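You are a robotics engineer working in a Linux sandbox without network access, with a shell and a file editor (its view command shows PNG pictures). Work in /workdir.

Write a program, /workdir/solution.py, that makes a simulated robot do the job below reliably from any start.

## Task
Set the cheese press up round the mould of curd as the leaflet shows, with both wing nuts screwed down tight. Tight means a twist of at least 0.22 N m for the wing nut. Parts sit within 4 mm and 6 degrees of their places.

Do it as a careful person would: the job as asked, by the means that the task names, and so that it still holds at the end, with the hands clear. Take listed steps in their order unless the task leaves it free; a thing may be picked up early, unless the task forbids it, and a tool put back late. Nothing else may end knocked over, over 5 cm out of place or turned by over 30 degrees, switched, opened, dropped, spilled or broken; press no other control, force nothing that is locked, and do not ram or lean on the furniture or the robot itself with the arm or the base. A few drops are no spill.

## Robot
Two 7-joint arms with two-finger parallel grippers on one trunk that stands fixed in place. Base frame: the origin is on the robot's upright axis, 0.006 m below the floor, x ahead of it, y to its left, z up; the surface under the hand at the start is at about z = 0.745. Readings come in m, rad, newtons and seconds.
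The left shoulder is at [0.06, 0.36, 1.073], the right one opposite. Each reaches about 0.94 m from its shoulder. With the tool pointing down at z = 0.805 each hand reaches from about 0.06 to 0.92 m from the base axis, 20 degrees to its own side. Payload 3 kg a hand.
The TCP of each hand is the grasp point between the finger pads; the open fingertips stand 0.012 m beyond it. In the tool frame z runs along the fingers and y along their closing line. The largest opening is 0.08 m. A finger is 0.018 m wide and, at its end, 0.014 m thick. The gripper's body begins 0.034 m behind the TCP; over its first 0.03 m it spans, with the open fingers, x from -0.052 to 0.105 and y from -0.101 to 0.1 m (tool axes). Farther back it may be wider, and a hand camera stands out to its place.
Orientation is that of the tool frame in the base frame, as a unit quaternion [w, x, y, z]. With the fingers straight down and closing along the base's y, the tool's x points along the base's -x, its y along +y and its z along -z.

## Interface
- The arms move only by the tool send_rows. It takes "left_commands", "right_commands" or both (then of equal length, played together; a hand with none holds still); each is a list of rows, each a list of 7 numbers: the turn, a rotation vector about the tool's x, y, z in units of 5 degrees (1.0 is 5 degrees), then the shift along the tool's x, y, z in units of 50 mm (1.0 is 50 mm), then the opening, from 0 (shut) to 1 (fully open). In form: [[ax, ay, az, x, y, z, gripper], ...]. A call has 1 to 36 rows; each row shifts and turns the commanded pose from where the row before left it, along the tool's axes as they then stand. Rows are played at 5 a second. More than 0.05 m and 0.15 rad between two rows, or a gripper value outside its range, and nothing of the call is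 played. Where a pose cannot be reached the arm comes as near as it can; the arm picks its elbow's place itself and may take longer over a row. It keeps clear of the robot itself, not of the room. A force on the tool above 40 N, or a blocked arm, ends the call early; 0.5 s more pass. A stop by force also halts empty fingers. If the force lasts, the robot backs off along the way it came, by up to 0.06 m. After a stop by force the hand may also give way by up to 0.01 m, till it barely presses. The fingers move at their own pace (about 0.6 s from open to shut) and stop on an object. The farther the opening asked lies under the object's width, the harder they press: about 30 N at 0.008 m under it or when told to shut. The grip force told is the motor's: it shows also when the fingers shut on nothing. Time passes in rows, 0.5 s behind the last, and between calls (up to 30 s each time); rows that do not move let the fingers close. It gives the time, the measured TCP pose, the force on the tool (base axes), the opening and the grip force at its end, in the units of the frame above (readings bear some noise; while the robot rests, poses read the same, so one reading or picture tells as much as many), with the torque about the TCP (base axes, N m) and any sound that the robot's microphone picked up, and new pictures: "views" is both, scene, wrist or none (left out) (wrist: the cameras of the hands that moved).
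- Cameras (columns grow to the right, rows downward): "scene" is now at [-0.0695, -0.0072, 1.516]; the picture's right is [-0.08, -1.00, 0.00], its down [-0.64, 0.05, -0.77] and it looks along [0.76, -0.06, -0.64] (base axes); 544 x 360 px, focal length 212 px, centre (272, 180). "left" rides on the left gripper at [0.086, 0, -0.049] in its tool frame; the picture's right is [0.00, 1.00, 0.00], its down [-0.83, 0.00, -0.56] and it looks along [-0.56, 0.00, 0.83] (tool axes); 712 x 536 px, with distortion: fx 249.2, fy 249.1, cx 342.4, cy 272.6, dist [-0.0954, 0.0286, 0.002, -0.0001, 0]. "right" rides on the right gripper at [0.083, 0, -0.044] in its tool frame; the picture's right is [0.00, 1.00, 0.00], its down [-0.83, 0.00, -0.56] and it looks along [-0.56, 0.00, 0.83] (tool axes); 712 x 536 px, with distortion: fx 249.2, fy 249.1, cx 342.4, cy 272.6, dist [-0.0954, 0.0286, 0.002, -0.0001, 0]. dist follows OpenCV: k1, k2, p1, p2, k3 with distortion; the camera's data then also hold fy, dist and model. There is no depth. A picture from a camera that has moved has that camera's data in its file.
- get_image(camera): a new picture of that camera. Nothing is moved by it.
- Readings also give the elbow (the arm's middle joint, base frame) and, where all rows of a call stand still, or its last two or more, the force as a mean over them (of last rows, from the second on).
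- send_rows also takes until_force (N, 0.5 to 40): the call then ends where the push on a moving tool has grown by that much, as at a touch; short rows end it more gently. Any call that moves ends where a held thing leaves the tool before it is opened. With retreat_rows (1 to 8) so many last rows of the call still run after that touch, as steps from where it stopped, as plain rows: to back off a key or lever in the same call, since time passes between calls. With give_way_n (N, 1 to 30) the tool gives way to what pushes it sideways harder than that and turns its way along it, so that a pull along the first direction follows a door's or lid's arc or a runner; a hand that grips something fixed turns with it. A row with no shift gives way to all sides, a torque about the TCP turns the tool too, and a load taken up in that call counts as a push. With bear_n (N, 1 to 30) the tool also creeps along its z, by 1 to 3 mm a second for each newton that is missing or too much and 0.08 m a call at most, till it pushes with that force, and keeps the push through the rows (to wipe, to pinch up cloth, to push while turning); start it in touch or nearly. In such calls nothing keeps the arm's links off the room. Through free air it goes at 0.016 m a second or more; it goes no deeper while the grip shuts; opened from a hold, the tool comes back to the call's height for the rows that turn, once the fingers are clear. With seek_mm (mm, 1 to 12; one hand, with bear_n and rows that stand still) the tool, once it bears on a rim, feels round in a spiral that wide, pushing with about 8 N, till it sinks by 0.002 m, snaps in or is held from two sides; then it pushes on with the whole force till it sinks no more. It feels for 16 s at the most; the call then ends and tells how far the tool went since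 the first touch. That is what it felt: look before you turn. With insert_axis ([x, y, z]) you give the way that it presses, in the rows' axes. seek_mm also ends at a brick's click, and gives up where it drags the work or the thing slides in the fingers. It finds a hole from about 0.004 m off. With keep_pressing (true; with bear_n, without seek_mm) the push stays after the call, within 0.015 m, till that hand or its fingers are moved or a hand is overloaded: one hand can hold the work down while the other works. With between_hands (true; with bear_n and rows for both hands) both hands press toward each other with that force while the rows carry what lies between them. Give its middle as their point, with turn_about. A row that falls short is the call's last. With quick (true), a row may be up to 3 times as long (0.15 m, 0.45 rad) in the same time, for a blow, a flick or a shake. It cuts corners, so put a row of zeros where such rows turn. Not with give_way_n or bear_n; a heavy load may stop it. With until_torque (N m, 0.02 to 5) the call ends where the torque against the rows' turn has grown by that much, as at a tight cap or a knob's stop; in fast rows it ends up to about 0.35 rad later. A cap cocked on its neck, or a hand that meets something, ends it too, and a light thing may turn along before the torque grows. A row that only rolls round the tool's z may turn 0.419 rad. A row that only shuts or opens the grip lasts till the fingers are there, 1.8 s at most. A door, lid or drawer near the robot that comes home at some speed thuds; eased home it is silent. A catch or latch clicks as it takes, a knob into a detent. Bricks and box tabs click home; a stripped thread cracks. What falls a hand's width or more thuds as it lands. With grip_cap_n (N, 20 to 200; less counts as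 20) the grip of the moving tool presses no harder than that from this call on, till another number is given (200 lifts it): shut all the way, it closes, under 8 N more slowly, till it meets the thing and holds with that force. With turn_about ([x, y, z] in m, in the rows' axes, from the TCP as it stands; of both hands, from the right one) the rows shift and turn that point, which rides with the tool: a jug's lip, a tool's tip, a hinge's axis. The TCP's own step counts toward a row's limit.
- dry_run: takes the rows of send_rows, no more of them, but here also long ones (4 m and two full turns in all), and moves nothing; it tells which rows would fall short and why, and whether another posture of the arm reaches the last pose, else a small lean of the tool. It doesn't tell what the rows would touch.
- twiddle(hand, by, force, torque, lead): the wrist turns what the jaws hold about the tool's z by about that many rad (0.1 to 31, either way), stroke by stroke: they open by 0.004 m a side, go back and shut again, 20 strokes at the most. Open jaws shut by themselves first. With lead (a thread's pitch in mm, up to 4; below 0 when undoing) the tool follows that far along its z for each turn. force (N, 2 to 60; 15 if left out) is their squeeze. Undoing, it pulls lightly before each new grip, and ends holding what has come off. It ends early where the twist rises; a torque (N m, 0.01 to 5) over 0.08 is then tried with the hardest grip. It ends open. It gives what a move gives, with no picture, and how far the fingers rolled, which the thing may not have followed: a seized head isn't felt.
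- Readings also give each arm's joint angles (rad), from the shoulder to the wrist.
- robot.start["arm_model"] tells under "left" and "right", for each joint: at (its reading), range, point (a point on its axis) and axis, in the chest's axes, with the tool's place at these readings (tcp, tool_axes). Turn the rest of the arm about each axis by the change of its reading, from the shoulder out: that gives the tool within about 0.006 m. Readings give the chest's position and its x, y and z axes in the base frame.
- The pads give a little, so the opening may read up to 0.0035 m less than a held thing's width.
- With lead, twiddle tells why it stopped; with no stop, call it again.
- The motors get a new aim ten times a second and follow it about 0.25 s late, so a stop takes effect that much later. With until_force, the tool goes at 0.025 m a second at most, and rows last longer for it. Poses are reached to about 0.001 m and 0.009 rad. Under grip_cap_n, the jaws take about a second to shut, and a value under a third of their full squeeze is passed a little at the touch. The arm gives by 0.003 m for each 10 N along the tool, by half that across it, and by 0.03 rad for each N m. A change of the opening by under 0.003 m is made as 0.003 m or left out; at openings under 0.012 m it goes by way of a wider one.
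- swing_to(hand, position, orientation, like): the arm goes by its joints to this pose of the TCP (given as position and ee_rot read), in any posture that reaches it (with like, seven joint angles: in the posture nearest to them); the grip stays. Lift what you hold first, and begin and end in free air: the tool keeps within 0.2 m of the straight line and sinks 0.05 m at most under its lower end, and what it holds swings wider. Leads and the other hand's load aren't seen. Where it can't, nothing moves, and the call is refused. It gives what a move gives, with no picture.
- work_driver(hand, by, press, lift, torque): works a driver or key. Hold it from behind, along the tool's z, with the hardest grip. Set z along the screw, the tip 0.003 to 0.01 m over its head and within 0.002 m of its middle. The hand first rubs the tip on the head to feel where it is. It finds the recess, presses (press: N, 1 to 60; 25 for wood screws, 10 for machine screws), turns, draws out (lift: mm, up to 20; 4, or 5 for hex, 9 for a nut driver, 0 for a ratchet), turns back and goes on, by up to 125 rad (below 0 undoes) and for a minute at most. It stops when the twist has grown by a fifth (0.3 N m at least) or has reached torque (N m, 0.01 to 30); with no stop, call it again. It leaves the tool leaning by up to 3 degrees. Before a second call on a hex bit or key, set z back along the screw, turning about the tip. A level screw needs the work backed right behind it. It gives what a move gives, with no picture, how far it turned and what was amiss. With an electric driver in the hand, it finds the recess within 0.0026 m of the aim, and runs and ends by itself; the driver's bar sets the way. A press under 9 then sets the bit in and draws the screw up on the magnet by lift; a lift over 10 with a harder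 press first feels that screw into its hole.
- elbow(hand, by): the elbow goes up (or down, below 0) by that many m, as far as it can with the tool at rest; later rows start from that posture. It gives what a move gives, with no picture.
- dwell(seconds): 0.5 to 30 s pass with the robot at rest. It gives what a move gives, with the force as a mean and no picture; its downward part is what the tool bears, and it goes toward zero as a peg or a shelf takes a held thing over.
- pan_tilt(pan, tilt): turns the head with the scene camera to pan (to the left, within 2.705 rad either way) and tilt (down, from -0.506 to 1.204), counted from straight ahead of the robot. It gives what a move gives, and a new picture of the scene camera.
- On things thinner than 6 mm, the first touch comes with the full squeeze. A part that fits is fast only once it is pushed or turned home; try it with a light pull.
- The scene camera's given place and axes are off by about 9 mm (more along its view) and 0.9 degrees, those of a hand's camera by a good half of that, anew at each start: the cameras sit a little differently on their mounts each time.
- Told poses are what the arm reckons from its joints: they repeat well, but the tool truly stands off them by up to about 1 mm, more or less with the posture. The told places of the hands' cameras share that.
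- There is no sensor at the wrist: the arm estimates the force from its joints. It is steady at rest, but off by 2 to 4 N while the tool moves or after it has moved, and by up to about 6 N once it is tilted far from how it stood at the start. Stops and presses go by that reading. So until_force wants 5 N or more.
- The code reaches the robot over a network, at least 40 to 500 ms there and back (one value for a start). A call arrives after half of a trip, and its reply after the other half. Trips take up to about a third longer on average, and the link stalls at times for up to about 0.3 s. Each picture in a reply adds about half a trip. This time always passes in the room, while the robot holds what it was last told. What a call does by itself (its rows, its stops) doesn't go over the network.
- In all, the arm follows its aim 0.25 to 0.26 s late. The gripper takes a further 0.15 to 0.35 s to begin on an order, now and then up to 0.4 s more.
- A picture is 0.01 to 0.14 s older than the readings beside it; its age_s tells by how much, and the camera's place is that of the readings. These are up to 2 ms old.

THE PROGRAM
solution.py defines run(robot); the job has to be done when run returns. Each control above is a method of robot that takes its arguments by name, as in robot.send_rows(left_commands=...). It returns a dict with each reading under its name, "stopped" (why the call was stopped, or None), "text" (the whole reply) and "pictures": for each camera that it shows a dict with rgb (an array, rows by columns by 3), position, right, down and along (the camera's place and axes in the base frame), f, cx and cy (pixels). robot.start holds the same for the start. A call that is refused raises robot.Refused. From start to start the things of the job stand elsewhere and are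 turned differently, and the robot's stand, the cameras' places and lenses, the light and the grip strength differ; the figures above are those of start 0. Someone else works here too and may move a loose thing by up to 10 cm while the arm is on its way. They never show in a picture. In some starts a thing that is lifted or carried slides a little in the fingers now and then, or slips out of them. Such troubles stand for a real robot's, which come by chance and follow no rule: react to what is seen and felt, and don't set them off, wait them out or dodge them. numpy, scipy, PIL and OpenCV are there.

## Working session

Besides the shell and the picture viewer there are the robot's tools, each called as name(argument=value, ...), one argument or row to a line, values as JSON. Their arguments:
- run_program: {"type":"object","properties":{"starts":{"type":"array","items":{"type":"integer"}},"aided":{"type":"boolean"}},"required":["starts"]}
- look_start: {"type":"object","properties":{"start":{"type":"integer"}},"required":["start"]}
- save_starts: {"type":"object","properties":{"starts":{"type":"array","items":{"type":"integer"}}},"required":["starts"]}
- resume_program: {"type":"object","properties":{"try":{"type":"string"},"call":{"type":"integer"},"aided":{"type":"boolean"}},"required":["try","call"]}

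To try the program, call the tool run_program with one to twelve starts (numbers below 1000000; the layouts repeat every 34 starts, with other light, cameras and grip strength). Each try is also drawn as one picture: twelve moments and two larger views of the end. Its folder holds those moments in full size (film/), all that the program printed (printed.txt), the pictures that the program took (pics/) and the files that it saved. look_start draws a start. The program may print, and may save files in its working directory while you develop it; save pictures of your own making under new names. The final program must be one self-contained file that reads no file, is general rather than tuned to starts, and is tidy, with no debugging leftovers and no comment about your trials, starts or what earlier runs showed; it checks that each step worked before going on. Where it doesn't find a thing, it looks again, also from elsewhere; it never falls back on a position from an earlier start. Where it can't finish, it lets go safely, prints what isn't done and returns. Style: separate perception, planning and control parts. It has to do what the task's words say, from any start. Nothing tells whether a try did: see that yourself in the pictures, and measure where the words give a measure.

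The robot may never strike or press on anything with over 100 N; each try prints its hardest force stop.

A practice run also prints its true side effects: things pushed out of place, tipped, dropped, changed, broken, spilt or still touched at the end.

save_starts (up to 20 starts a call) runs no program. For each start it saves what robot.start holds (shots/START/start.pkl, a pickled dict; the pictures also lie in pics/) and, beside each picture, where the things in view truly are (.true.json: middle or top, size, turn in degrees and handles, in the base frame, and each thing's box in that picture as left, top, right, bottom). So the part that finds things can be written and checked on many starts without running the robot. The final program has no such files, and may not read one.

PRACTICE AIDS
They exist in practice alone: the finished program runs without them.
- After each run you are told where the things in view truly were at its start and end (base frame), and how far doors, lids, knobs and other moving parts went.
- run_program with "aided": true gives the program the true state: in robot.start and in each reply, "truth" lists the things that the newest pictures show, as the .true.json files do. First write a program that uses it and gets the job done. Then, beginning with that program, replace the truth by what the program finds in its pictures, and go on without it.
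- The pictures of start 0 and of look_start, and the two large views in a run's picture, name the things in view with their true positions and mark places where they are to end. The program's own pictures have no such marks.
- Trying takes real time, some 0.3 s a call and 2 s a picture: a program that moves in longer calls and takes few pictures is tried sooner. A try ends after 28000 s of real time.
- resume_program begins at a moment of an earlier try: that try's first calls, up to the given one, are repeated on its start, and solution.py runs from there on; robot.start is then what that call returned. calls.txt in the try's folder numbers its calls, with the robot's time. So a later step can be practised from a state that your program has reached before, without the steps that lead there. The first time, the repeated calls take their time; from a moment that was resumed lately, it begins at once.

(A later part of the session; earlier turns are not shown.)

```bash
cd /workdir && ls . dev src && wc -l src/*.py && cat src/a_geometry.py src/b_shapes.py
```

```text
.:
data
dev
pics
runs
shots
solution.py
src
start0

dev:
armchk.py
ba0.py
ba1.py
build.py
cal.pkl
cam.py
cams.pkl
col.py
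corr0l.npy
corr0r.npy
cov.py
dims.py
droptest.py
ds.py
dsum
ed.py
elb.py
exp1.py
fall2.py
falltest.py
fing.py
holdtest.py
inject.py
leaflets.pkl
lg
lib0.py
lint.py
mont.py
mounts.pkl
pintest.py
plantest.py
pv.py
rel.py
reloc.py
replay.py
resttest.py
rodtest.py
rolltest.py
rv.py
slides.py
sol.py
sold.py
steadytest.py
suffix.py
t1.py
t2.py
t3.py
t4.py
t5.py
tints.pkl
tints.py
tmpf.py
tools_truth.py
top.py
tscene.py
vload.py

src:
a_geometry.py
b_shapes.py
c_vision.py
d_scene.py
e_planning.py
f_control.py
  323 src/a_geometry.py
   98 src/b_shapes.py
  339 src/c_vision.py
  255 src/d_scene.py
  542 src/e_planning.py
  524 src/f_control.py
 2081 total
"""Set the cheese press up round the mould of curd, in the order of its leaflet.

Tray, mould, follower, pusher, pressure bar, springs, top bar, washers, wing nuts, gauge pin.

The file has five parts: geometry, the shapes of the things, perception, planning and control.
Lengths are in metres and angles in degrees, unless a name says otherwise.
"""
import heapq
import itertools
from contextlib import contextmanager, suppress
from dataclasses import dataclass, replace
from functools import cached_property, lru_cache

import cv2
import numpy as np
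from scipy.optimize import differential_evolution, least_squares, linprog
from scipy.spatial.transform import Rotation

# =====================================================================================
# Geometry
# =====================================================================================

X, Y, Z = np.eye(3)


def first(pair):
    return pair[0]


def norm(v):
    return np.sqrt(np.einsum("...i,...i", v, v))


def unit(v):
    return v / np.maximum(norm(v), 1e-12)[..., None]


def cross(a, b):
    return np.array([a[1] * b[2] - a[2] * b[1], a[2] * b[0] - a[0] * b[2], a[0] * b[1] - a[1] * b[0]])


def flat(v):
    """The level part of a vector."""
    return v * [1.0, 1.0, 0.0]


def spin(vector):
    return cv2.Rodrigues(np.array(vector, float))[0]


def turn(axis, degrees):
    return spin(np.radians(degrees) * np.asarray(axis, float))


def rotvec(matrix):
    return Rotation.from_matrix(matrix).as_rotvec()


def bearing(v):
    return float(np.degrees(np.arctan2(v[1], v[0])))


def heading(degrees):
    return np.array([np.cos(np.radians(degrees)), np.sin(np.radians(degrees)), 0.0])


def wrap(degrees, period=360.0):
    return (degrees + period / 2) % period - period / 2


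def angle_between(a, b):
    return float(np.degrees(np.arccos(np.clip(unit(a) @ unit(b), -1, 1))))


def aligning(a, b):
    """The smallest rotation that takes direction a to direction b."""
    return turn(unit(cross(a, b)), angle_between(a, b))


def axes_of(y, z):
    """The axes with this z, and with their y as near to this one as can be."""
    x = unit(cross(y, z))
    return np.array([x, cross(z, x), z]).T


def lattice(*axes):
    return np.stack(np.meshgrid(*axes, indexing="ij"), -1).reshape(-1, len(axes))


def span(half, step):
    n = int(round(half / step))
    return np.arange(-n, n + 1) * step


class Pose:
    """A frame: its origin p and its axes, the columns of R."""

    def __init__(self, p=(0, 0, 0), R=None):
        self.p = np.array(p, float)
        self.R = np.eye(3) if R is None else R

    def __matmul__(self, other):
        return Pose(self.p + self.R @ other.p, self.R @ other.R)

    def __add__(self, shift):
        return Pose(self.p + shift, self.R)

    def inverse(self):
        return Pose(-self.R.T @ self.p, self.R.T)

    def outer(self, points):
        """Points of this frame, given in the frame that it stands in."""
        return np.asarray(points, float) @ self.R.T + self.p

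    def inner(self, points):
        return (np.asarray(points, float) - self.p) @ self.R

    def turned(self, rotation, about):
        return Pose(about + rotation @ (self.p - about), rotation @ self.R)

    def angle_to(self, other):
        return float(np.degrees(norm(rotvec(self.R.T @ other.R))))

    @property
    def yaw(self):
        return bearing(self.R[:, 0])

    @property
    def tilt(self):
        return angle_between(self.R[:, 2], Z)


def standing(point, yaw=0.0):
    return Pose(point, turn(Z, yaw))


def segment(a, b, spacing, trim=0.05):
    """Points along a straight edge, with their tangents."""
    count = int(np.clip(norm(b - a) / spacing, 2, 40))
    shares = trim + (1 - 2 * trim) * (np.arange(count) + 0.5) / count
    return a + shares[:, None] * (b - a), np.tile(unit(b - a), (count, 1))


def circle(centre, radius, spacing):
    """Points along a level circle, with their tangents."""
    count = int(np.clip(2 * np.pi * radius / spacing, 12, 90))
    a = 2 * np.pi * (np.arange(count) + 0.5) / count
    out = np.stack([np.cos(a), np.sin(a), 0 * a], -1)
    return centre + radius * out, np.cross(Z, out)


def joined(pieces):
    return tuple(np.concatenate(column) for column in zip(*pieces))


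def slab_crossing(start, step, half):
    """Where the lines start + t * step enter and leave the band within +-half."""
    step = np.where(abs(step) < 1e-12, 1e-12, step)
    a, b = (-half - start) / step, (half - start) / step
    return np.minimum(a, b), np.maximum(a, b)


def outside_distance(excess):
    """Signed distance to a solid, from how far a point lies beyond it along each axis."""
    return norm(np.maximum(excess, 0)) + np.minimum(excess.max(-1), 0)


class Cylinder:
    """An upright cylinder. One without a colour is not looked for in pictures."""

    def __init__(self, radius, low, high, colour=None, x=0.0, y=0.0):
        self.radius, self.half, self.colour = radius, (high - low) / 2, colour
        self.centre = np.array([x, y, (low + high) / 2])

    def distance(self, points):
        q = points - self.centre
        return outside_distance(
            np.stack([norm(q[..., :2]) - self.radius, abs(q[..., 2]) - self.half], -1))

    def crossing(self, eye, points, grow):
        o, d = eye - self.centre, points - eye
        a = (d[..., :2] ** 2).sum(-1) + 1e-14
        b = d[..., :2] @ o[:2] / a
        root = np.sqrt(np.maximum(b * b - (o[:2] @ o[:2] - (self.radius + grow) ** 2) / a, 0))
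        enter, leave = slab_crossing(o[2], d[..., 2], self.half + grow)
        return np.maximum(enter, -b - root), np.minimum(leave, -b + root)

    def edges(self, eye, spacing):
        up = self.half * Z
        found = [circle(self.centre + s * up, self.radius, spacing) for s in (-1, 1)]
        away = flat(eye - self.centre)
        if norm(away) > 1.5 * self.radius:
            opening = np.degrees(np.arccos(self.radius / norm(away)))
            for s in (-1, 1):
                side = self.centre + self.radius * heading(bearing(away) + s * opening)
                found.append(segment(side - up, side + up, spacing))
        return found

    def skin(self, spacing):
        levels = np.linspace(-self.half, self.half, int(2 * self.half / spacing) + 2)
        return np.vstack([circle(self.centre + z * Z, self.radius, spacing)[0] for z in levels])


class Box:
    """A box round a frame's origin. One without a colour is not looked for in pictures."""

    def __init__(self, size, centre, colour=None, R=None):
        self.half, self.frame, self.colour = np.array(size) / 2, Pose(centre, R), colour

    def distance(self, points):
        return outside_distance(abs(self.frame.inner(points)) - self.half)

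    def crossing(self, eye, points, grow):
        o = self.frame.inner(eye)
        enter, leave = slab_crossing(o, self.frame.inner(points) - o, self.half + grow)
        return enter.max(-1), leave.min(-1)

    def corner_pairs(self):
        for axis, signs in itertools.product(range(3), lattice([-1, 1], [-1, 1])):
            yield [self.frame.outer(np.insert(signs, axis, end) * self.half) for end in (-1, 1)]

    def edges(self, eye, spacing):
        return [segment(a, b, spacing) for a, b in self.corner_pairs() if norm(b - a) > spacing]

    def skin(self, spacing):
        return np.unique(np.vstack([np.linspace(a, b, int(norm(b - a) / spacing) + 2)
                                    for a, b in self.corner_pairs()]), axis=0)


class Shape:
    """Solids, and level rings (centre, radius) that show on them, in a thing's own frame.

    That frame has its origin under the middle of the thing, z up and x along it.
    """

    def __init__(self, name, solids, rings=(), period=0, mark=None, crispness=0.8):
        self.name, self.solids, self.rings = name, solids, rings
        self.crispness = crispness  # the share of its outline that shows as edges in a picture
        self.mark = mark or solids[0]  # the solid whose colour gives the thing away
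        alike = [s for s in solids[1:] if s.colour == self.mark.colour]
        skins = [s.skin(0.01) for s in (self.mark, *alike)]
        self.core = np.vstack([0.8 * skin + 0.2 * skin.mean(0) for skin in skins])
        self.period = period  # the turn after which it looks the same; 0 if it is round
        self.skin = np.vstack([s.skin(0.015) for s in solids])
        self.height = self.skin[:, 2].max()
        self.middle = self.height / 2 * Z
        self.extent = norm(self.skin - self.middle).max()

    def distance(self, points):
        return np.min([s.distance(points) for s in self.solids], axis=0)

    def hides(self, eye, points, grow, upto=1.0, coloured=None):
        """Which of the sight lines from the eye to the points pass through the solids."""
        hidden = np.zeros(points.shape[:-1], bool)
        for solid in self.solids:
            if coloured in (None, bool(solid.colour)):
                enter, leave = solid.crossing(eye, points, grow)
                hidden |= np.maximum(enter, 0) < np.minimum(leave, upto)
        return hidden

    def outline(self, eye, spacing):
        """Points and tangents of the edges that an eye at this place sees."""
        pieces = [e for s in self.solids if s.colour for e in s.edges(eye, spacing)]
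        pieces += [circle(np.array(centre), radius, spacing) for centre, radius in self.rings]
        points, tangents = joined(pieces)
        seen = ~(self.hides(eye, points, -0.0001, coloured=True)
                 | self.hides(eye, points, 0.0008, upto=0.98, coloured=False))
        return points[seen], tangents[seen]


@dataclass(eq=False)
class Thing:
    shape: Shape
    pose: Pose

    @property
    def middle(self):
        return self.pose.outer(self.shape.middle)

    @property
    def skin(self):
        return self.pose.outer(self.shape.skin)

    @property
    def core(self):
        return self.pose.outer(self.shape.core)

    @property
    def lowest(self):
        return self.skin[:, 2].min()

    @property
    def fallen(self):
        return self.pose.tilt > 55

    def at(self, pose):
        return Thing(self.shape, pose)

    def distance(self, points):
        return self.shape.distance(self.pose.inner(points))

    def hides(self, eye, points, grow, upto=1.0, coloured=None):
        return self.shape.hides(self.pose.inner(eye), self.pose.inner(points), grow, upto, coloured)

    def depth(self, eye, rays, grow):
        """How far the rays run from the eye to the thing; without end for those that miss it."""
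        crossings = (solid.crossing(self.pose.inner(eye), self.pose.inner(eye + rays), grow)
                     for solid in self.shape.solids)
        return np.min([np.where((0 < enter) & (enter < leave), enter, np.inf)
                       for enter, leave in crossings], axis=0)


def posed(shape, attitude):
    """A thing in some attitude that rests on the origin, with its mark straight above it."""
    thing = Thing(shape, Pose(R=attitude))
    return thing.at(thing.pose + (-flat(thing.core.mean(0)) - thing.lowest * Z))


def same_looks(shape, pose):
    """The poses in which a part looks and fits as it does in this one."""
    return [pose @ standing((0, 0, 0), yaw) for yaw in range(0, 360, shape.period or 15)]


# =====================================================================================
# The shapes of the things
# =====================================================================================

ROD_X = 0.088
ROD_TOP = 0.246
BASE_TOP = 0.030
NUT_DOWN = 0.2315  # the level of a nut that meets its washer
PITCH = 0.00125
BOARD_TOP = 0.008
PEDESTAL_TOP = 0.018
PAD_MIDDLE = 0.005  # beyond the TCP


def bar_shape(name, height, colour, holes):
    return Shape(name, [Box((0.2196, 0.0356, height - 0.0004), (0, 0, height / 2), colour)],
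                 [((x, 0, height), 0.005 if x else 0.0045) for x in holes], period=180)


THREADS = Shape("threads", [Cylinder(0.0038, ROD_TOP - 0.014, ROD_TOP - 0.0008, "steel", x=x)
                            for x in (-ROD_X, ROD_X)],
                [((x, 0, ROD_TOP), 0.0031) for x in (-ROD_X, ROD_X)], period=180)
CENTRE_HOLE = Shape("centre hole", [Box((0.12, 0.0356, 0.0156), (0, 0, 0.2203), "walnut")],
                    [((0, 0, 0.2283), 0.0045)], period=180)
IRONWORK = Shape("rods and ring",
                 [*THREADS.solids,
                  *(Cylinder(radius, BASE_TOP, top, "steel", x=x) for x in (-ROD_X, ROD_X)
                    for radius, top in ((0.004, ROD_TOP - 0.021), (0.008, BASE_TOP + 0.0015)))],
                 [*THREADS.rings, ((0, 0, 0.036), 0.0675)], period=180)
BASE = Shape("press base",
             [Box((0.238, 0.148, 0.0278), (0, 0, BASE_TOP / 2), "wood"), *IRONWORK.solids],
             IRONWORK.rings, period=180, crispness=0.65)
BOARD = Shape("fittings board", [Box((0.199, 0.199, 0.0074), (0, 0, BOARD_TOP / 2), "oak")],
              period=90)
LEAFLET = Shape("leaflet", [Box((0.42, 0.002, 0.297), (0, -0.028, 0.1325), "white",
                                turn(X, -27))],
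                period=360, mark=Box((0.42, 0.02, 0.01), (0, -0.085, 0.005), "white"))
TRAY = Shape("whey tray", [Cylinder(0.0619, 0.001, 0.0235, "blue")], [((0, 0, 0.0235), 0.0581)])
MOULD = Shape("cheese mould", [Cylinder(0.045, 0.001, 0.0795, "cream")], [((0, 0, 0.0795), 0.0414)])
FOLLOWER = Shape("follower disc", [Cylinder(0.0401, 0.0005, 0.0095, "orange"),
                                   Cylinder(0.0108, 0.0095, 0.0308, "orange")])
PUSHER = Shape("pusher block", [Cylinder(0.020, 0, 0.0594, "wood")], [((0, 0, 0), 0.0125)])
PRESSURE_BAR = bar_shape("pressure bar", 0.018, "wood", (-ROD_X, ROD_X))
TOP_BAR = bar_shape("top bar", 0.016, "walnut", (-ROD_X, 0, ROD_X))
BARS = (PRESSURE_BAR, TOP_BAR)
SPRING = Shape("press spring", [Cylinder(0.0099, 0.0022, 0.0387, "green")],
               [((0, 0, level), 0.0063) for level in (0.0022, 0.0387)], crispness=0.66)
WASHER = Shape("steel washer", [Cylinder(0.0119, 0.0023, 0.0027, "steel")],
               [((0, 0, 0.0027), 0.0046)])
NUT = Shape("wing nut", [Cylinder(0.0088, 0.0004, 0.0108, "brass"),
                         Box((0.011, 0.0036, 0.0124), (-0.0138, 0, 0.0142), "brass"),
                         Box((0.011, 0.0036, 0.0124), (0.0138, 0, 0.0142), "brass")],
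            [((0, 0, 0.0108), 0.0048)], period=180, crispness=0.5)
PIN = Shape("gauge pin", [Cylinder(0.0079, 0.0683, 0.0817, "red"),
                          Cylinder(0.0035, 0, 0.068, "brass")], crispness=0.42)
FENCE = Shape("end of the known room", [Box((0.8, 0.2, 1.0), (0, -0.1, 0.5))])
SWEEP = Shape("room for a hand that turns a nut", [Cylinder(0.17, 0.02, 0.6)])
STANDS = {PIN: Shape("socket", [Cylinder(0.010, 0, 0.026)]),
          SPRING: Shape("peg", [Cylinder(0.004, 0, 0.026)]),
          WASHER: Shape("pedestal", [Cylinder(0.007, -0.010, -0.001), Cylinder(0.002, 0, 0.005)])}

# The attitudes in which a part may come to rest when it has fallen over.
ON_ITS_SIDE = turn(X, 90)
FALLS = {**dict.fromkeys((MOULD, PUSHER, SPRING, PIN), [ON_ITS_SIDE]),
         NUT: [turn(X, 126), *(ON_ITS_SIDE @ turn(Z, roll) for roll in (-20, 0, 20))]}


@dataclass(frozen=True)
class Step:
    """A part's place in the press."""

    shape: Shape
    x: float  # along the base
    level: float  # of the part's foot above the table
    entry: float  # the level from which it has to be let straight down
    guide: Shape = BASE  # the thing that it is aimed by
    guide_level: float = 0.0

    def place(self, base_pose):
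        return base_pose @ Pose((self.x, 0, self.level))


def on_both_rods(shape, level):
    return [Step(shape, x, level, ROD_TOP, THREADS) for x in (-ROD_X, ROD_X)]


STEPS = [Step(TRAY, 0, 0.031, 0.039),
         Step(MOULD, 0, 0.035, 0.055, TRAY, 0.031),
         Step(FOLLOWER, 0, 0.085, 0.115, MOULD, 0.035),
         Step(PUSHER, 0, 0.095, 0.117, FOLLOWER, 0.085),
         Step(PRESSURE_BAR, 0, 0.155, ROD_TOP, THREADS),
         *on_both_rods(SPRING, 0.173),
         Step(TOP_BAR, 0, 0.213, ROD_TOP, THREADS),
         *on_both_rods(WASHER, 0.229),
         *on_both_rods(NUT, 0.239),
         Step(PIN, 0, 0.173, 0.229, CENTRE_HOLE)]
```

```bash
cd /workdir && cat src/f_control.py
```

```text
# =====================================================================================
# Control
# =====================================================================================

HOVER = 0.045
TOUCH = 7.0  # N
TIGHT = 0.22  # N m
FULL_TWIST = 0.38  # N m; a moving arm reads the twist only roughly
PAST_THE_WINGS = 0.046
ELBOW_UP = [0, 0.25, 0, 1.66, 0, 1.24]  # rad


class Setback(Exception):
    """A step went wrong. It may be tried again after a new look."""

    def __init__(self, what, missing=None):
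        super().__init__(what)
        self.missing = missing  # a thing that was not seen at its place


class Hand:
    """Moves one arm, and keeps its last readings."""

    def __init__(self, robot, name, side):
        self.robot, self.name, self.reading = robot, name, robot.start
        chest = Pose(robot.start["chest position"], np.array(robot.start["chest axes"]).T)
        self.limb = Limb(side, chest.outer(robot.start["arm_model"][name]["point"][0]))
        self.mount, self.gap = Mount(Pose()), WIDE_OPEN
        self.load, self.hold = None, None  # the thing in the hand, and its pose in the tool's frame
        self.rules, self.watch = None, None  # how that thing is handled, and watched

    @property
    def pose(self):
        w, x, y, z = self.reading[self.name + "_ee_rot"]
        return Pose(self.reading[self.name + "_position"],
                    Rotation.from_quat([x, y, z, w]).as_matrix())

    @property
    def width(self):
        return self.reading[self.name + "_gripper_width"]

    @property
    def grips(self):
        return max(self.rules.width - 0.005, 0.0015) < self.width < self.rules.width + 0.003

    @property
    def slouch(self):
        """How far, in rad, the arm has drifted from the posture with its elbow up."""
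        return np.abs(self.reading[self.name + "_joint angles"])[[2, 4]].max()

    def order(self, control, **arguments):
        """Use one of the robot's controls, and check that the load is still there."""
        try:
            self.reading = getattr(self.robot, control)(**arguments)
        except self.robot.Refused as refusal:
            raise Setback(f"the robot refused: {refusal}") from refusal
        if self.load:
            self.load.pose = self.pose @ self.hold
            if not self.grips:
                name, self.load = self.load.shape.name, None
                raise Setback(f"the {name} has left the fingers")

    def raise_elbow(self):
        position, orientation, joints = (list(self.reading[self.name + key])
                                         for key in ("_position", "_ee_rot", "_joint angles"))
        with suppress(Setback):
            self.order("swing_to", hand=self.name, position=position, orientation=orientation,
                       like=ELBOW_UP + joints[6:])

    def follow(self, poses, **options):
        """Take the tool through the poses, a row each. Returns whether it was stopped."""
        rows = []
        for before, after in zip([self.pose, *poses], poses):
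            step = before.inverse() @ after
            rows.append(np.r_[np.degrees(rotvec(step.R)) / 5, step.p / 0.05,
                              self.gap / WIDE_OPEN].tolist())
        for start in range(0, len(rows), 36):
            self.order("send_rows", **{self.name + "_commands": rows[start:start + 36]}, **options)
            if self.reading["stopped"]:
                return True
        return False

    def move(self, goal, step=0.03):
        """Go straight to the goal through free air."""
        if self.follow(list(self.limb.between(self.pose, goal, step, 7.5))):
            raise Setback(f"the {self.name} arm was {self.reading['stopped']}")

    def feel(self, goal, force=TOUCH, step=0.004):
        """Go slowly to the goal, but only up to a touch. Returns whether there was one."""
        return self.follow(list(self.limb.between(self.pose, goal, step)), until_force=force)

    def home_in(self, goal, force=TOUCH + 2):
        """Come down to the goal in stages, each of which makes up for the last one's error."""
        heights = [h for h in (0.008, 0.004, 0) if self.pose.p[2] - goal.p[2] > 1.5 * h]
        return any(self.feel(goal + height * Z, force) for height in heights)

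    def set_gap(self, gap, **options):
        if gap != self.gap:
            self.gap = gap
            self.follow([self.pose] * 2, **options)

    def release(self):
        self.load = None
        self.set_gap(self.rules.gap)

    def screw(self, turns):
        """Turn the gripped nut down by so many turns. Returns whether the twist stopped it."""
        self.order("twiddle", hand=self.name, by=2 * np.pi * turns, lead=1000 * PITCH,
                   torque=FULL_TWIST)
        stopped, self.gap = bool(self.reading["stopped"]), self.width
        self.set_gap(PAST_THE_WINGS)
        return stopped

    def squeeze(self):
        """Shut the jaws and open them again. Returns the twist about the upright that this made.

        The arm rests meanwhile, so that the error of its reading drops out.
        """
        twists = []
        for gap, force in ((self.gap, 200), (0, 20), (self.gap, 200)):
            self.set_gap(gap, grip_cap_n=force)
            twists.append(self.reading[self.name + "_ft_torque"][2])
        return np.dot(twists, [-0.5, 1, -0.5])

    def look(self):
        picture = self.robot.get_image(camera=self.name)["pictures"][self.name]
        return View(picture, self.mount, self.pose, self.width)


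class Fitter:
    """Sets the press up, step by step."""

    def __init__(self, robot):
        self.robot, self.scene = robot, Scene(ROUGH_TABLE)
        self.hands = [Hand(robot, "left", 1), Hand(robot, "right", -1)]
        self.planner = Planner(self.scene, [hand.limb for hand in self.hands])
        self.rounds = itertools.count()
        self.tight, self.in_doubt = False, None

    # ---- getting about

    def travel(self, hand, goal):
        corners = self.planner.route(hand.limb, hand.pose, goal, hand.width, hand.load)
        if corners is None:
            raise Setback(f"the {hand.name} arm finds no free way")
        for corner in corners:
            hand.move(corner, 0.02 if hand.load else 0.03)

    def park(self, hand):
        rest = self.planner.rest_pose(hand.limb)
        if norm(hand.pose.p - rest.p) > 0.02:
            self.travel(hand, rest)
        if hand.slouch > 0.5:
            hand.raise_elbow()

    def engage(self, limb):
        """The hand of that arm, with the other one out of its way."""
        hand, other = sorted(self.hands, key=lambda hand: hand.limb is not limb)
        self.park(other)
        if hand.slouch > 0.8:
            self.park(hand)
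        return hand

    # ---- looking round

    def tour(self):
        """Views of the whole table, by one hand after the other."""
        views, round_number = [], next(self.rounds)
        for limb in self.planner.limbs:
            hand = self.engage(limb)
            for pose in survey_poses(limb, round_number):
                self.travel(hand, pose)
                hand.set_gap(WIDE_OPEN)
                views.append(hand.look())
        return views

    def close_views(self, point):
        """Views of the table round a point, from lower down."""
        limb = min(self.planner.limbs, key=lambda limb: norm(point - limb.shoulder))
        hand, views = self.engage(limb), []
        away = bearing(point - limb.shoulder) + 20 * np.sin(2.0 * next(self.rounds))
        room = self.planner.room_test(limb, hand.pose, WIDE_OPEN, None)
        for ahead, aside in ((0.07, 0.0), (0.02, 0.05), (0.0, -0.04)):
            poses = (tool_pose(point + turn(Z, away) @ (ahead - back, aside, rise), away)
                     for rise, back in lattice([0.14, 0.20, 0.30], np.arange(0, 0.25, 0.03)))
            pose = next((p for p in poses if limb.strain(p) < 1 and room(p) > 0.025), None)
            if pose:
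                self.travel(hand, pose)
                views.append(hand.look())
        return views

    def survey(self):
        """Calibrate the hands' cameras and find all the things."""
        for hand in self.hands:
            hand.move(hand.pose + max(ROUGH_TABLE + 0.36 - hand.pose.p[2], 0) * Z)
        views = []
        for _ in range(3):
            fresh = self.tour()
            views += fresh
            missing = [f"{hand.name} hand's fingers" for hand in self.hands
                       if calibrate([view for view in views if view.mount is hand.mount]) < 0.5]
            missing = missing or self.scene.take_stock(LARGE_THINGS, fresh)
            if not missing:
                board = self.scene.all(BOARD)[0]
                missing = self.scene.take_stock(FITTINGS, self.close_views(board.pose.p), board)
            if not missing:
                return self.scene.stake_out()
        raise Setback("can't find: " + ", ".join(missing))

    def measure(self, thing, views, slack, freedom=ON_ITS_SUPPORT):
        """The thing's pose as the views show it, within slack of where it is thought to be."""
        others = self.scene.others(thing, *(hand.load for hand in self.hands))
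        seen = fit(settle(thing, views, others, slack), views, freedom, others)
        if evidence(seen, views, others) < 0.45:
            raise Setback(f"the {thing.shape.name} is not where it was expected", thing)
        return seen.pose

    def approach(self, hand, thing, hover_over):
        """Come to hover over a thing, wherever the camera shows it to be on arrival."""
        self.in_doubt = thing
        for _ in range(3):
            side = self.planner.side_view(hand.limb, hand.pose, hover_over(thing), hand.width)
            self.travel(hand, side)
            views = [hand.look()]
            thing.pose = self.measure(thing, views, 0.014)
            self.travel(hand, hover_over(thing))
            views.append(hand.look())
            latest = self.measure(thing, views[1:], 0.014)
            if norm(latest.p - thing.pose.p) < 0.004:
                loose = thing in self.scene.loose(thing.shape)
                freedom = ASKEW if thing.pose.tilt > 2 else ABOUT_LEVEL if loose else UPRIGHT
                thing.pose = fit(thing, views, freedom, self.scene.others(thing)).pose
                return
            thing.pose = latest
        raise Setback(f"the {thing.shape.name} doesn't keep its place")

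    # ---- taking and seating parts

    def seat_for(self, step, guide_pose=None):
        """A step's seat, reckoned from what guides it if that has been measured."""
        base = guide_pose + -step.guide_level * Z if guide_pose else self.scene.base.pose
        return Seat(step.place(base), step.entry - step.level)

    def bring_within_reach(self, thing, seat):
        """A plan to take the thing to its seat; it is first brought nearer where need be."""
        for _ in range(6):
            plan = not thing.fallen and self.planner.transfer(thing, seat)
            if plan and plan.cost < 4.5:
                return plan
            shift = self.planner.shift(thing, seat)
            if isinstance(shift, Drag):
                self.slide(shift)
            elif shift:
                self.set_down(self.take(thing, shift), shift.seat)
            elif plan:
                return plan
            else:
                break
        raise Setback(f"the {thing.shape.name} is out of reach")

    def slide(self, drag):
        """Bear on a bar with shut fingertips, and slide it over the table."""
        hand, bar = self.engage(drag.limb), drag.bar
        poses = [place @ drag.press for place in drag.track]
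        hand.set_gap(0)
        self.approach(hand, bar, lambda bar: bar.pose @ drag.press + 0.025 * Z)
        start = bar.pose @ drag.press
        if norm(start.p - poses[0].p) > 0.006:
            return
        if not hand.feel(start + -0.008 * Z, 6, 0.002) or hand.pose.p[2] > start.p[2] + 0.006:
            raise Setback(f"the fingers did not meet the {bar.shape.name}")
        offset = hand.pose.p - poses[0].p - 0.002 * Z
        stopped = hand.follow([pose + offset for leg in zip(poses[:1] + poses, poses)
                               for pose in hand.limb.between(*leg, 0.008, 3)])
        bar.pose = standing(flat((hand.pose @ drag.press.inverse()).p) + self.scene.table * Z,
                            drag.track[-1].yaw)
        hand.move(hand.pose + 0.025 * Z)
        if stopped:
            raise Setback(f"the {bar.shape.name} would not slide")
        bar.pose = self.measure(bar, [hand.look()], 0.014)

    def take(self, thing, plan):
        """Grip the thing and lift it clear. Returns the hand that holds it."""
        hand = self.engage(plan.limb)
        self.grip(hand, thing, plan.grasp)
        hand.load, hand.watch = thing, HoldWatch(thing.shape, hand.hold, hand.look())
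        hand.hold = hand.watch.hold
        hand.move(hand.pose + hand.rules.lift * Z, 0.006)
        return hand

    def grip(self, hand, thing, grasp):
        hand.rules = grasp.rules
        hand.set_gap(grasp.rules.gap)
        self.approach(hand, thing, lambda thing: grasp.on(thing) + HOVER * Z)
        goal = grasp.on(thing)
        if (hand.home_in(goal) and hand.pose.p[2] > goal.p[2] + 0.003
                and tip_level(hand.pose, hand.gap) > thing.lowest):
            raise Setback(f"the fingers met something above the {thing.shape.name}")
        hand.set_gap(0)
        if not hand.grips:
            raise Setback(f"the fingers did not get the {thing.shape.name}")
        hand.hold = centred(hand.pose.inverse() @ thing.pose,
                            replace(grasp, cant=0).on(thing).inverse() @ thing.pose)

    def check_hold(self, hand, view):
        """See how the load lies in the fingers."""
        if not hand.watch.update(view):
            raise Setback(f"the {hand.load.shape.name} has turned in the fingers")
        hand.hold = hand.watch.hold
        hand.load.pose = hand.pose @ hand.hold
        view.load = hand.load.at(hand.load.pose)
        return view

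    def carry_to(self, hand, seat):
        """The pose from which the load can be let down on to a seat."""
        cost, pose = self.planner.placing(hand.limb, hand.load, hand.rules, hand.hold, seat)
        if cost >= BARRED:
            raise Setback(f"the {hand.load.shape.name} can't be seated as it is held")
        return pose + (seat.entry + 0.018) * Z

    def set_down(self, hand, seat):
        thing = hand.load
        self.travel(hand, self.carry_to(hand, seat))
        self.check_hold(hand, hand.look())
        hand.move(self.carry_to(hand, seat))
        hand.feel(hand.pose + (self.scene.table - 0.003 - thing.lowest) * Z, step=0.002)
        hand.release()
        thing.pose = self.scene.resting(thing, self.scene.others(thing)).pose
        hand.move(hand.pose + 0.04 * Z, 0.01)

    def sight_seat(self, hand, step):
        """Carry the load over its seat, and measure that seat from two sides on the way."""
        hover, views = self.carry_to(hand, self.seat_for(step)), []
        for pose in self.planner.sighting_poses(hand.limb, hand.pose, hover, hand.width, hand.load):
            self.travel(hand, pose)
            views.append(self.check_hold(hand, hand.look()))
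        if step.guide in PLAY:
            base = self.scene.base
            self.scene.move(base, self.measure(base, views, 0.009))
            pose = fit(Thing(step.guide, base.pose), views, PLAY[step.guide], reaches=(2, 1.5, 1.5)).pose
        else:
            pose = self.measure(self.scene.all(step.guide)[0], views, 0.005, ABOUT_LEVEL)
        return self.seat_for(step, pose)

    def enter(self, hand, seat, offset):
        """Start the load on its way down to a seat. Returns whether all its foot has got in."""
        load, depth = hand.load, min(seat.entry, 0.009)
        if not hand.home_in(seated_pose(hand, seat) + offset + (seat.entry + 0.003) * Z):
            hand.feel(hand.pose + -(depth + 0.003) * Z, step=0.002)
        self.check_hold(hand, hand.look())
        foot = load.pose.outer(flat(load.shape.skin))
        return foot[:, 2].max() < seat.pose.p[2] + seat.entry - 0.003

    def lower(self, hand, seat):
        """Let the load go on down. Returns whether it has come to its seat.

        It is not pressed there, since the bars rock on the pusher.
        """
        for _ in range(3):
            height = hand.load.pose.p[2] - seat.pose.p[2]
            hand.feel(hand.pose + (hand.rules.drop - height) * Z, step=0.003)
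            if hand.load.pose.p[2] - seat.pose.p[2] < hand.rules.slack:
                return True
            self.check_hold(hand, hand.look())
            height = hand.load.pose.p[2] - seat.pose.p[2]
            hand.feel(seated_pose(hand, seat) + (height + 0.003) * Z)
        return False

    def insert(self, hand, step):
        """Let the load down on to its seat, and let go of it once it is there."""
        thing = hand.load
        for attempt in range(8):
            if attempt % 2 == 0:
                seat = self.sight_seat(hand, step)
            offset = 0.0005 * np.sqrt(attempt) * heading(137.5 * attempt)
            if self.enter(hand, seat, offset) and self.lower(hand, seat):
                hand.release()
                thing.pose = standing(flat(thing.pose.p) + seat.pose.p[2] * Z, thing.pose.yaw)
                hand.move(hand.pose + max(seat.entry, HOVER) * Z, 0.015)
                return
            if hand.feel(hand.pose + (seat.pose.p[2] + seat.entry + 0.015 - thing.lowest) * Z, 12):
                hand.release()
                break
            self.check_hold(hand, hand.look())
        raise Setback(f"the {thing.shape.name} won't go home")

    def install(self, step):
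        seat = self.seat_for(step)
        thing = min(self.scene.loose(step.shape), key=lambda thing: thing.pose.p[1])
        self.in_doubt = thing
        hand = self.take(thing, self.bring_within_reach(thing, seat))
        self.insert(hand, step)
        thing.pose = self.measure(thing, [hand.look()], 0.003)

    # ---- screwing the nuts down

    @contextmanager
    def steadied(self, nut):
        """Gives the hand that is to turn a nut, while the other one holds the loose base down."""
        def unfitness(hand):
            across = hand.limb.side * (nut.pose.p - self.scene.base.pose.p)[1] < 0
            return hand.limb.strain(self.nut_grasp(hand, nut).on(nut) + HOVER * Z) + 10 * across

        hand, helper = sorted(self.hands, key=unfitness)
        pose = self.planner.steadying(helper.limb, nut)
        if not pose:
            raise Setback("there is no room to hold the base down")
        self.park(hand)
        helper.set_gap(0)
        self.travel(helper, pose + 0.03 * Z)
        try:
            if not helper.feel(pose + -0.008 * Z) or helper.pose.p[2] > pose.p[2] + 0.006:
                raise Setback("the fingers did not meet the base")
            helper.follow([helper.pose] * 6, bear_n=14, keep_pressing=True)
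            yield hand
        finally:
            helper.move(helper.pose + 0.03 * Z, 0.01)

    def nut_grasp(self, hand, nut):
        """The grasp of a nut's hub that leaves the wrist room to turn it on."""
        return min((Grasp(HANDLING[NUT], axes) for axes in facings(nut)),
                   key=lambda grasp: abs(hand.limb.roll(grasp.on(nut)) - 40))

    def holds_tight(self, hand, nut):
        """Whether the nut stands the twist of jaws that shut askew on its wings."""
        nut.pose = self.measure(nut, [hand.look()], 0.004)
        askew = self.nut_grasp(hand, nut).on(nut) @ standing((0, 0, 0), 50)
        hand.move(Pose(hand.pose.p, askew.R))
        return hand.squeeze() > TIGHT

    def screw_down(self, nut, tight):
        """Screw a nut down till it meets its washer, or on till it is tight."""
        with self.steadied(nut) as hand:
            for _ in range(10):
                self.grip(hand, nut, self.nut_grasp(hand, nut))
                turns = (nut.pose.p[2] - self.scene.table - NUT_DOWN) / PITCH
                if turns > 4:
                    hand.follow([hand.pose @ standing((0, 0, 0), by) for by in range(10, 91, 10)],
                                bear_n=5)
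                stopped = hand.screw(2.5 if tight else np.clip(turns, 0.1, 2.5))
                nut.pose = Pose((hand.pose @ hand.hold).p, nut.pose.R)
                done = stopped and self.holds_tight(hand, nut) if tight else turns < 2.5
                hand.move(hand.pose + HOVER * Z, 0.015)
                nut.pose = self.measure(nut, [hand.look()], 0.005)
                if done and nut.pose.p[2] < self.scene.table + NUT_DOWN + 0.003:
                    return
        raise Setback("a wing nut won't go down tight")

    def tighten(self):
        """The bars rock on the pusher, so one nut comes tight only once the other one is down."""
        one, other = (self.scene.seated(step) for step in STEPS if step.shape is NUT)
        for nut, tight in ((one, False), (other, True), (one, True)):
            self.screw_down(nut, tight)
        self.tight = True

    # ---- setbacks

    def free_hands(self):
        """Put down what the hands hold, and lift them clear of everything."""
        for hand in self.hands:
            if hand.load:
                self.put_aside(hand)
            hand.set_gap(hand.gap or min(hand.width + 0.012, WIDE_OPEN))
            hand.move(self.planner.way_up(hand.limb, hand.pose, hand.width), 0.012)

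    def recover(self, setback):
        """Free the hands, and find the part and everything else anew."""
        self.free_hands()
        views = self.tour()
        for lost in dict.fromkeys([setback.missing or self.in_doubt, self.in_doubt]):
            self.scene.refresh(views, lost)
            self.scene.refresh(self.close_views(flat(lost.pose.p) + self.scene.table * Z), lost)

    def put_aside(self, hand):
        for place in self.planner.free_places(hand.load):
            seat = Seat(place, 0.0)
            if self.planner.placing(hand.limb, hand.load, hand.rules, hand.hold, seat)[0] < 3:
                return self.set_down(hand, seat)
        raise Setback(f"there is nowhere to put the {hand.load.shape.name} down")

    def do(self, step):
        if step.shape is PIN and not self.tight:
            self.tighten()
        if not self.scene.seated(step):
            self.install(step)

    def persevere(self, step):
        """Do a step, with a new look round after each setback."""
        setback = None
        for _ in range(6):
            try:
                if setback:
                    print(f"Looking again: {setback}.")
                    self.recover(setback)
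                return self.do(step)
            except Setback as latest:
                setback = latest
        raise setback

    def assemble(self):
        self.survey()
        for step in STEPS:
            self.persevere(step)
        for hand in self.hands:
            self.park(hand)


def seated_pose(hand, seat):
    """The tool's pose that puts the load upright on its seat, with the least turn."""
    now = hand.load.pose
    upright = Pose(seat.pose.p, aligning(now.R[:, 2], Z) @ now.R)
    if hand.load.shape in BARS:
        upright = min(same_looks(hand.load.shape, seat.pose), key=upright.angle_to)
    return upright @ hand.hold.inverse()


def centred(hold, planned):
    """A part's pose in the hand once the pads have brought it to their middle."""
    hold = hold.turned(aligning(hold.R @ planned.R[1], Y), PAD_MIDDLE * Z)
    return hold + (planned.p[1] - hold.p[1]) * Y


def run(robot):
    Fitter(robot).assemble()
```

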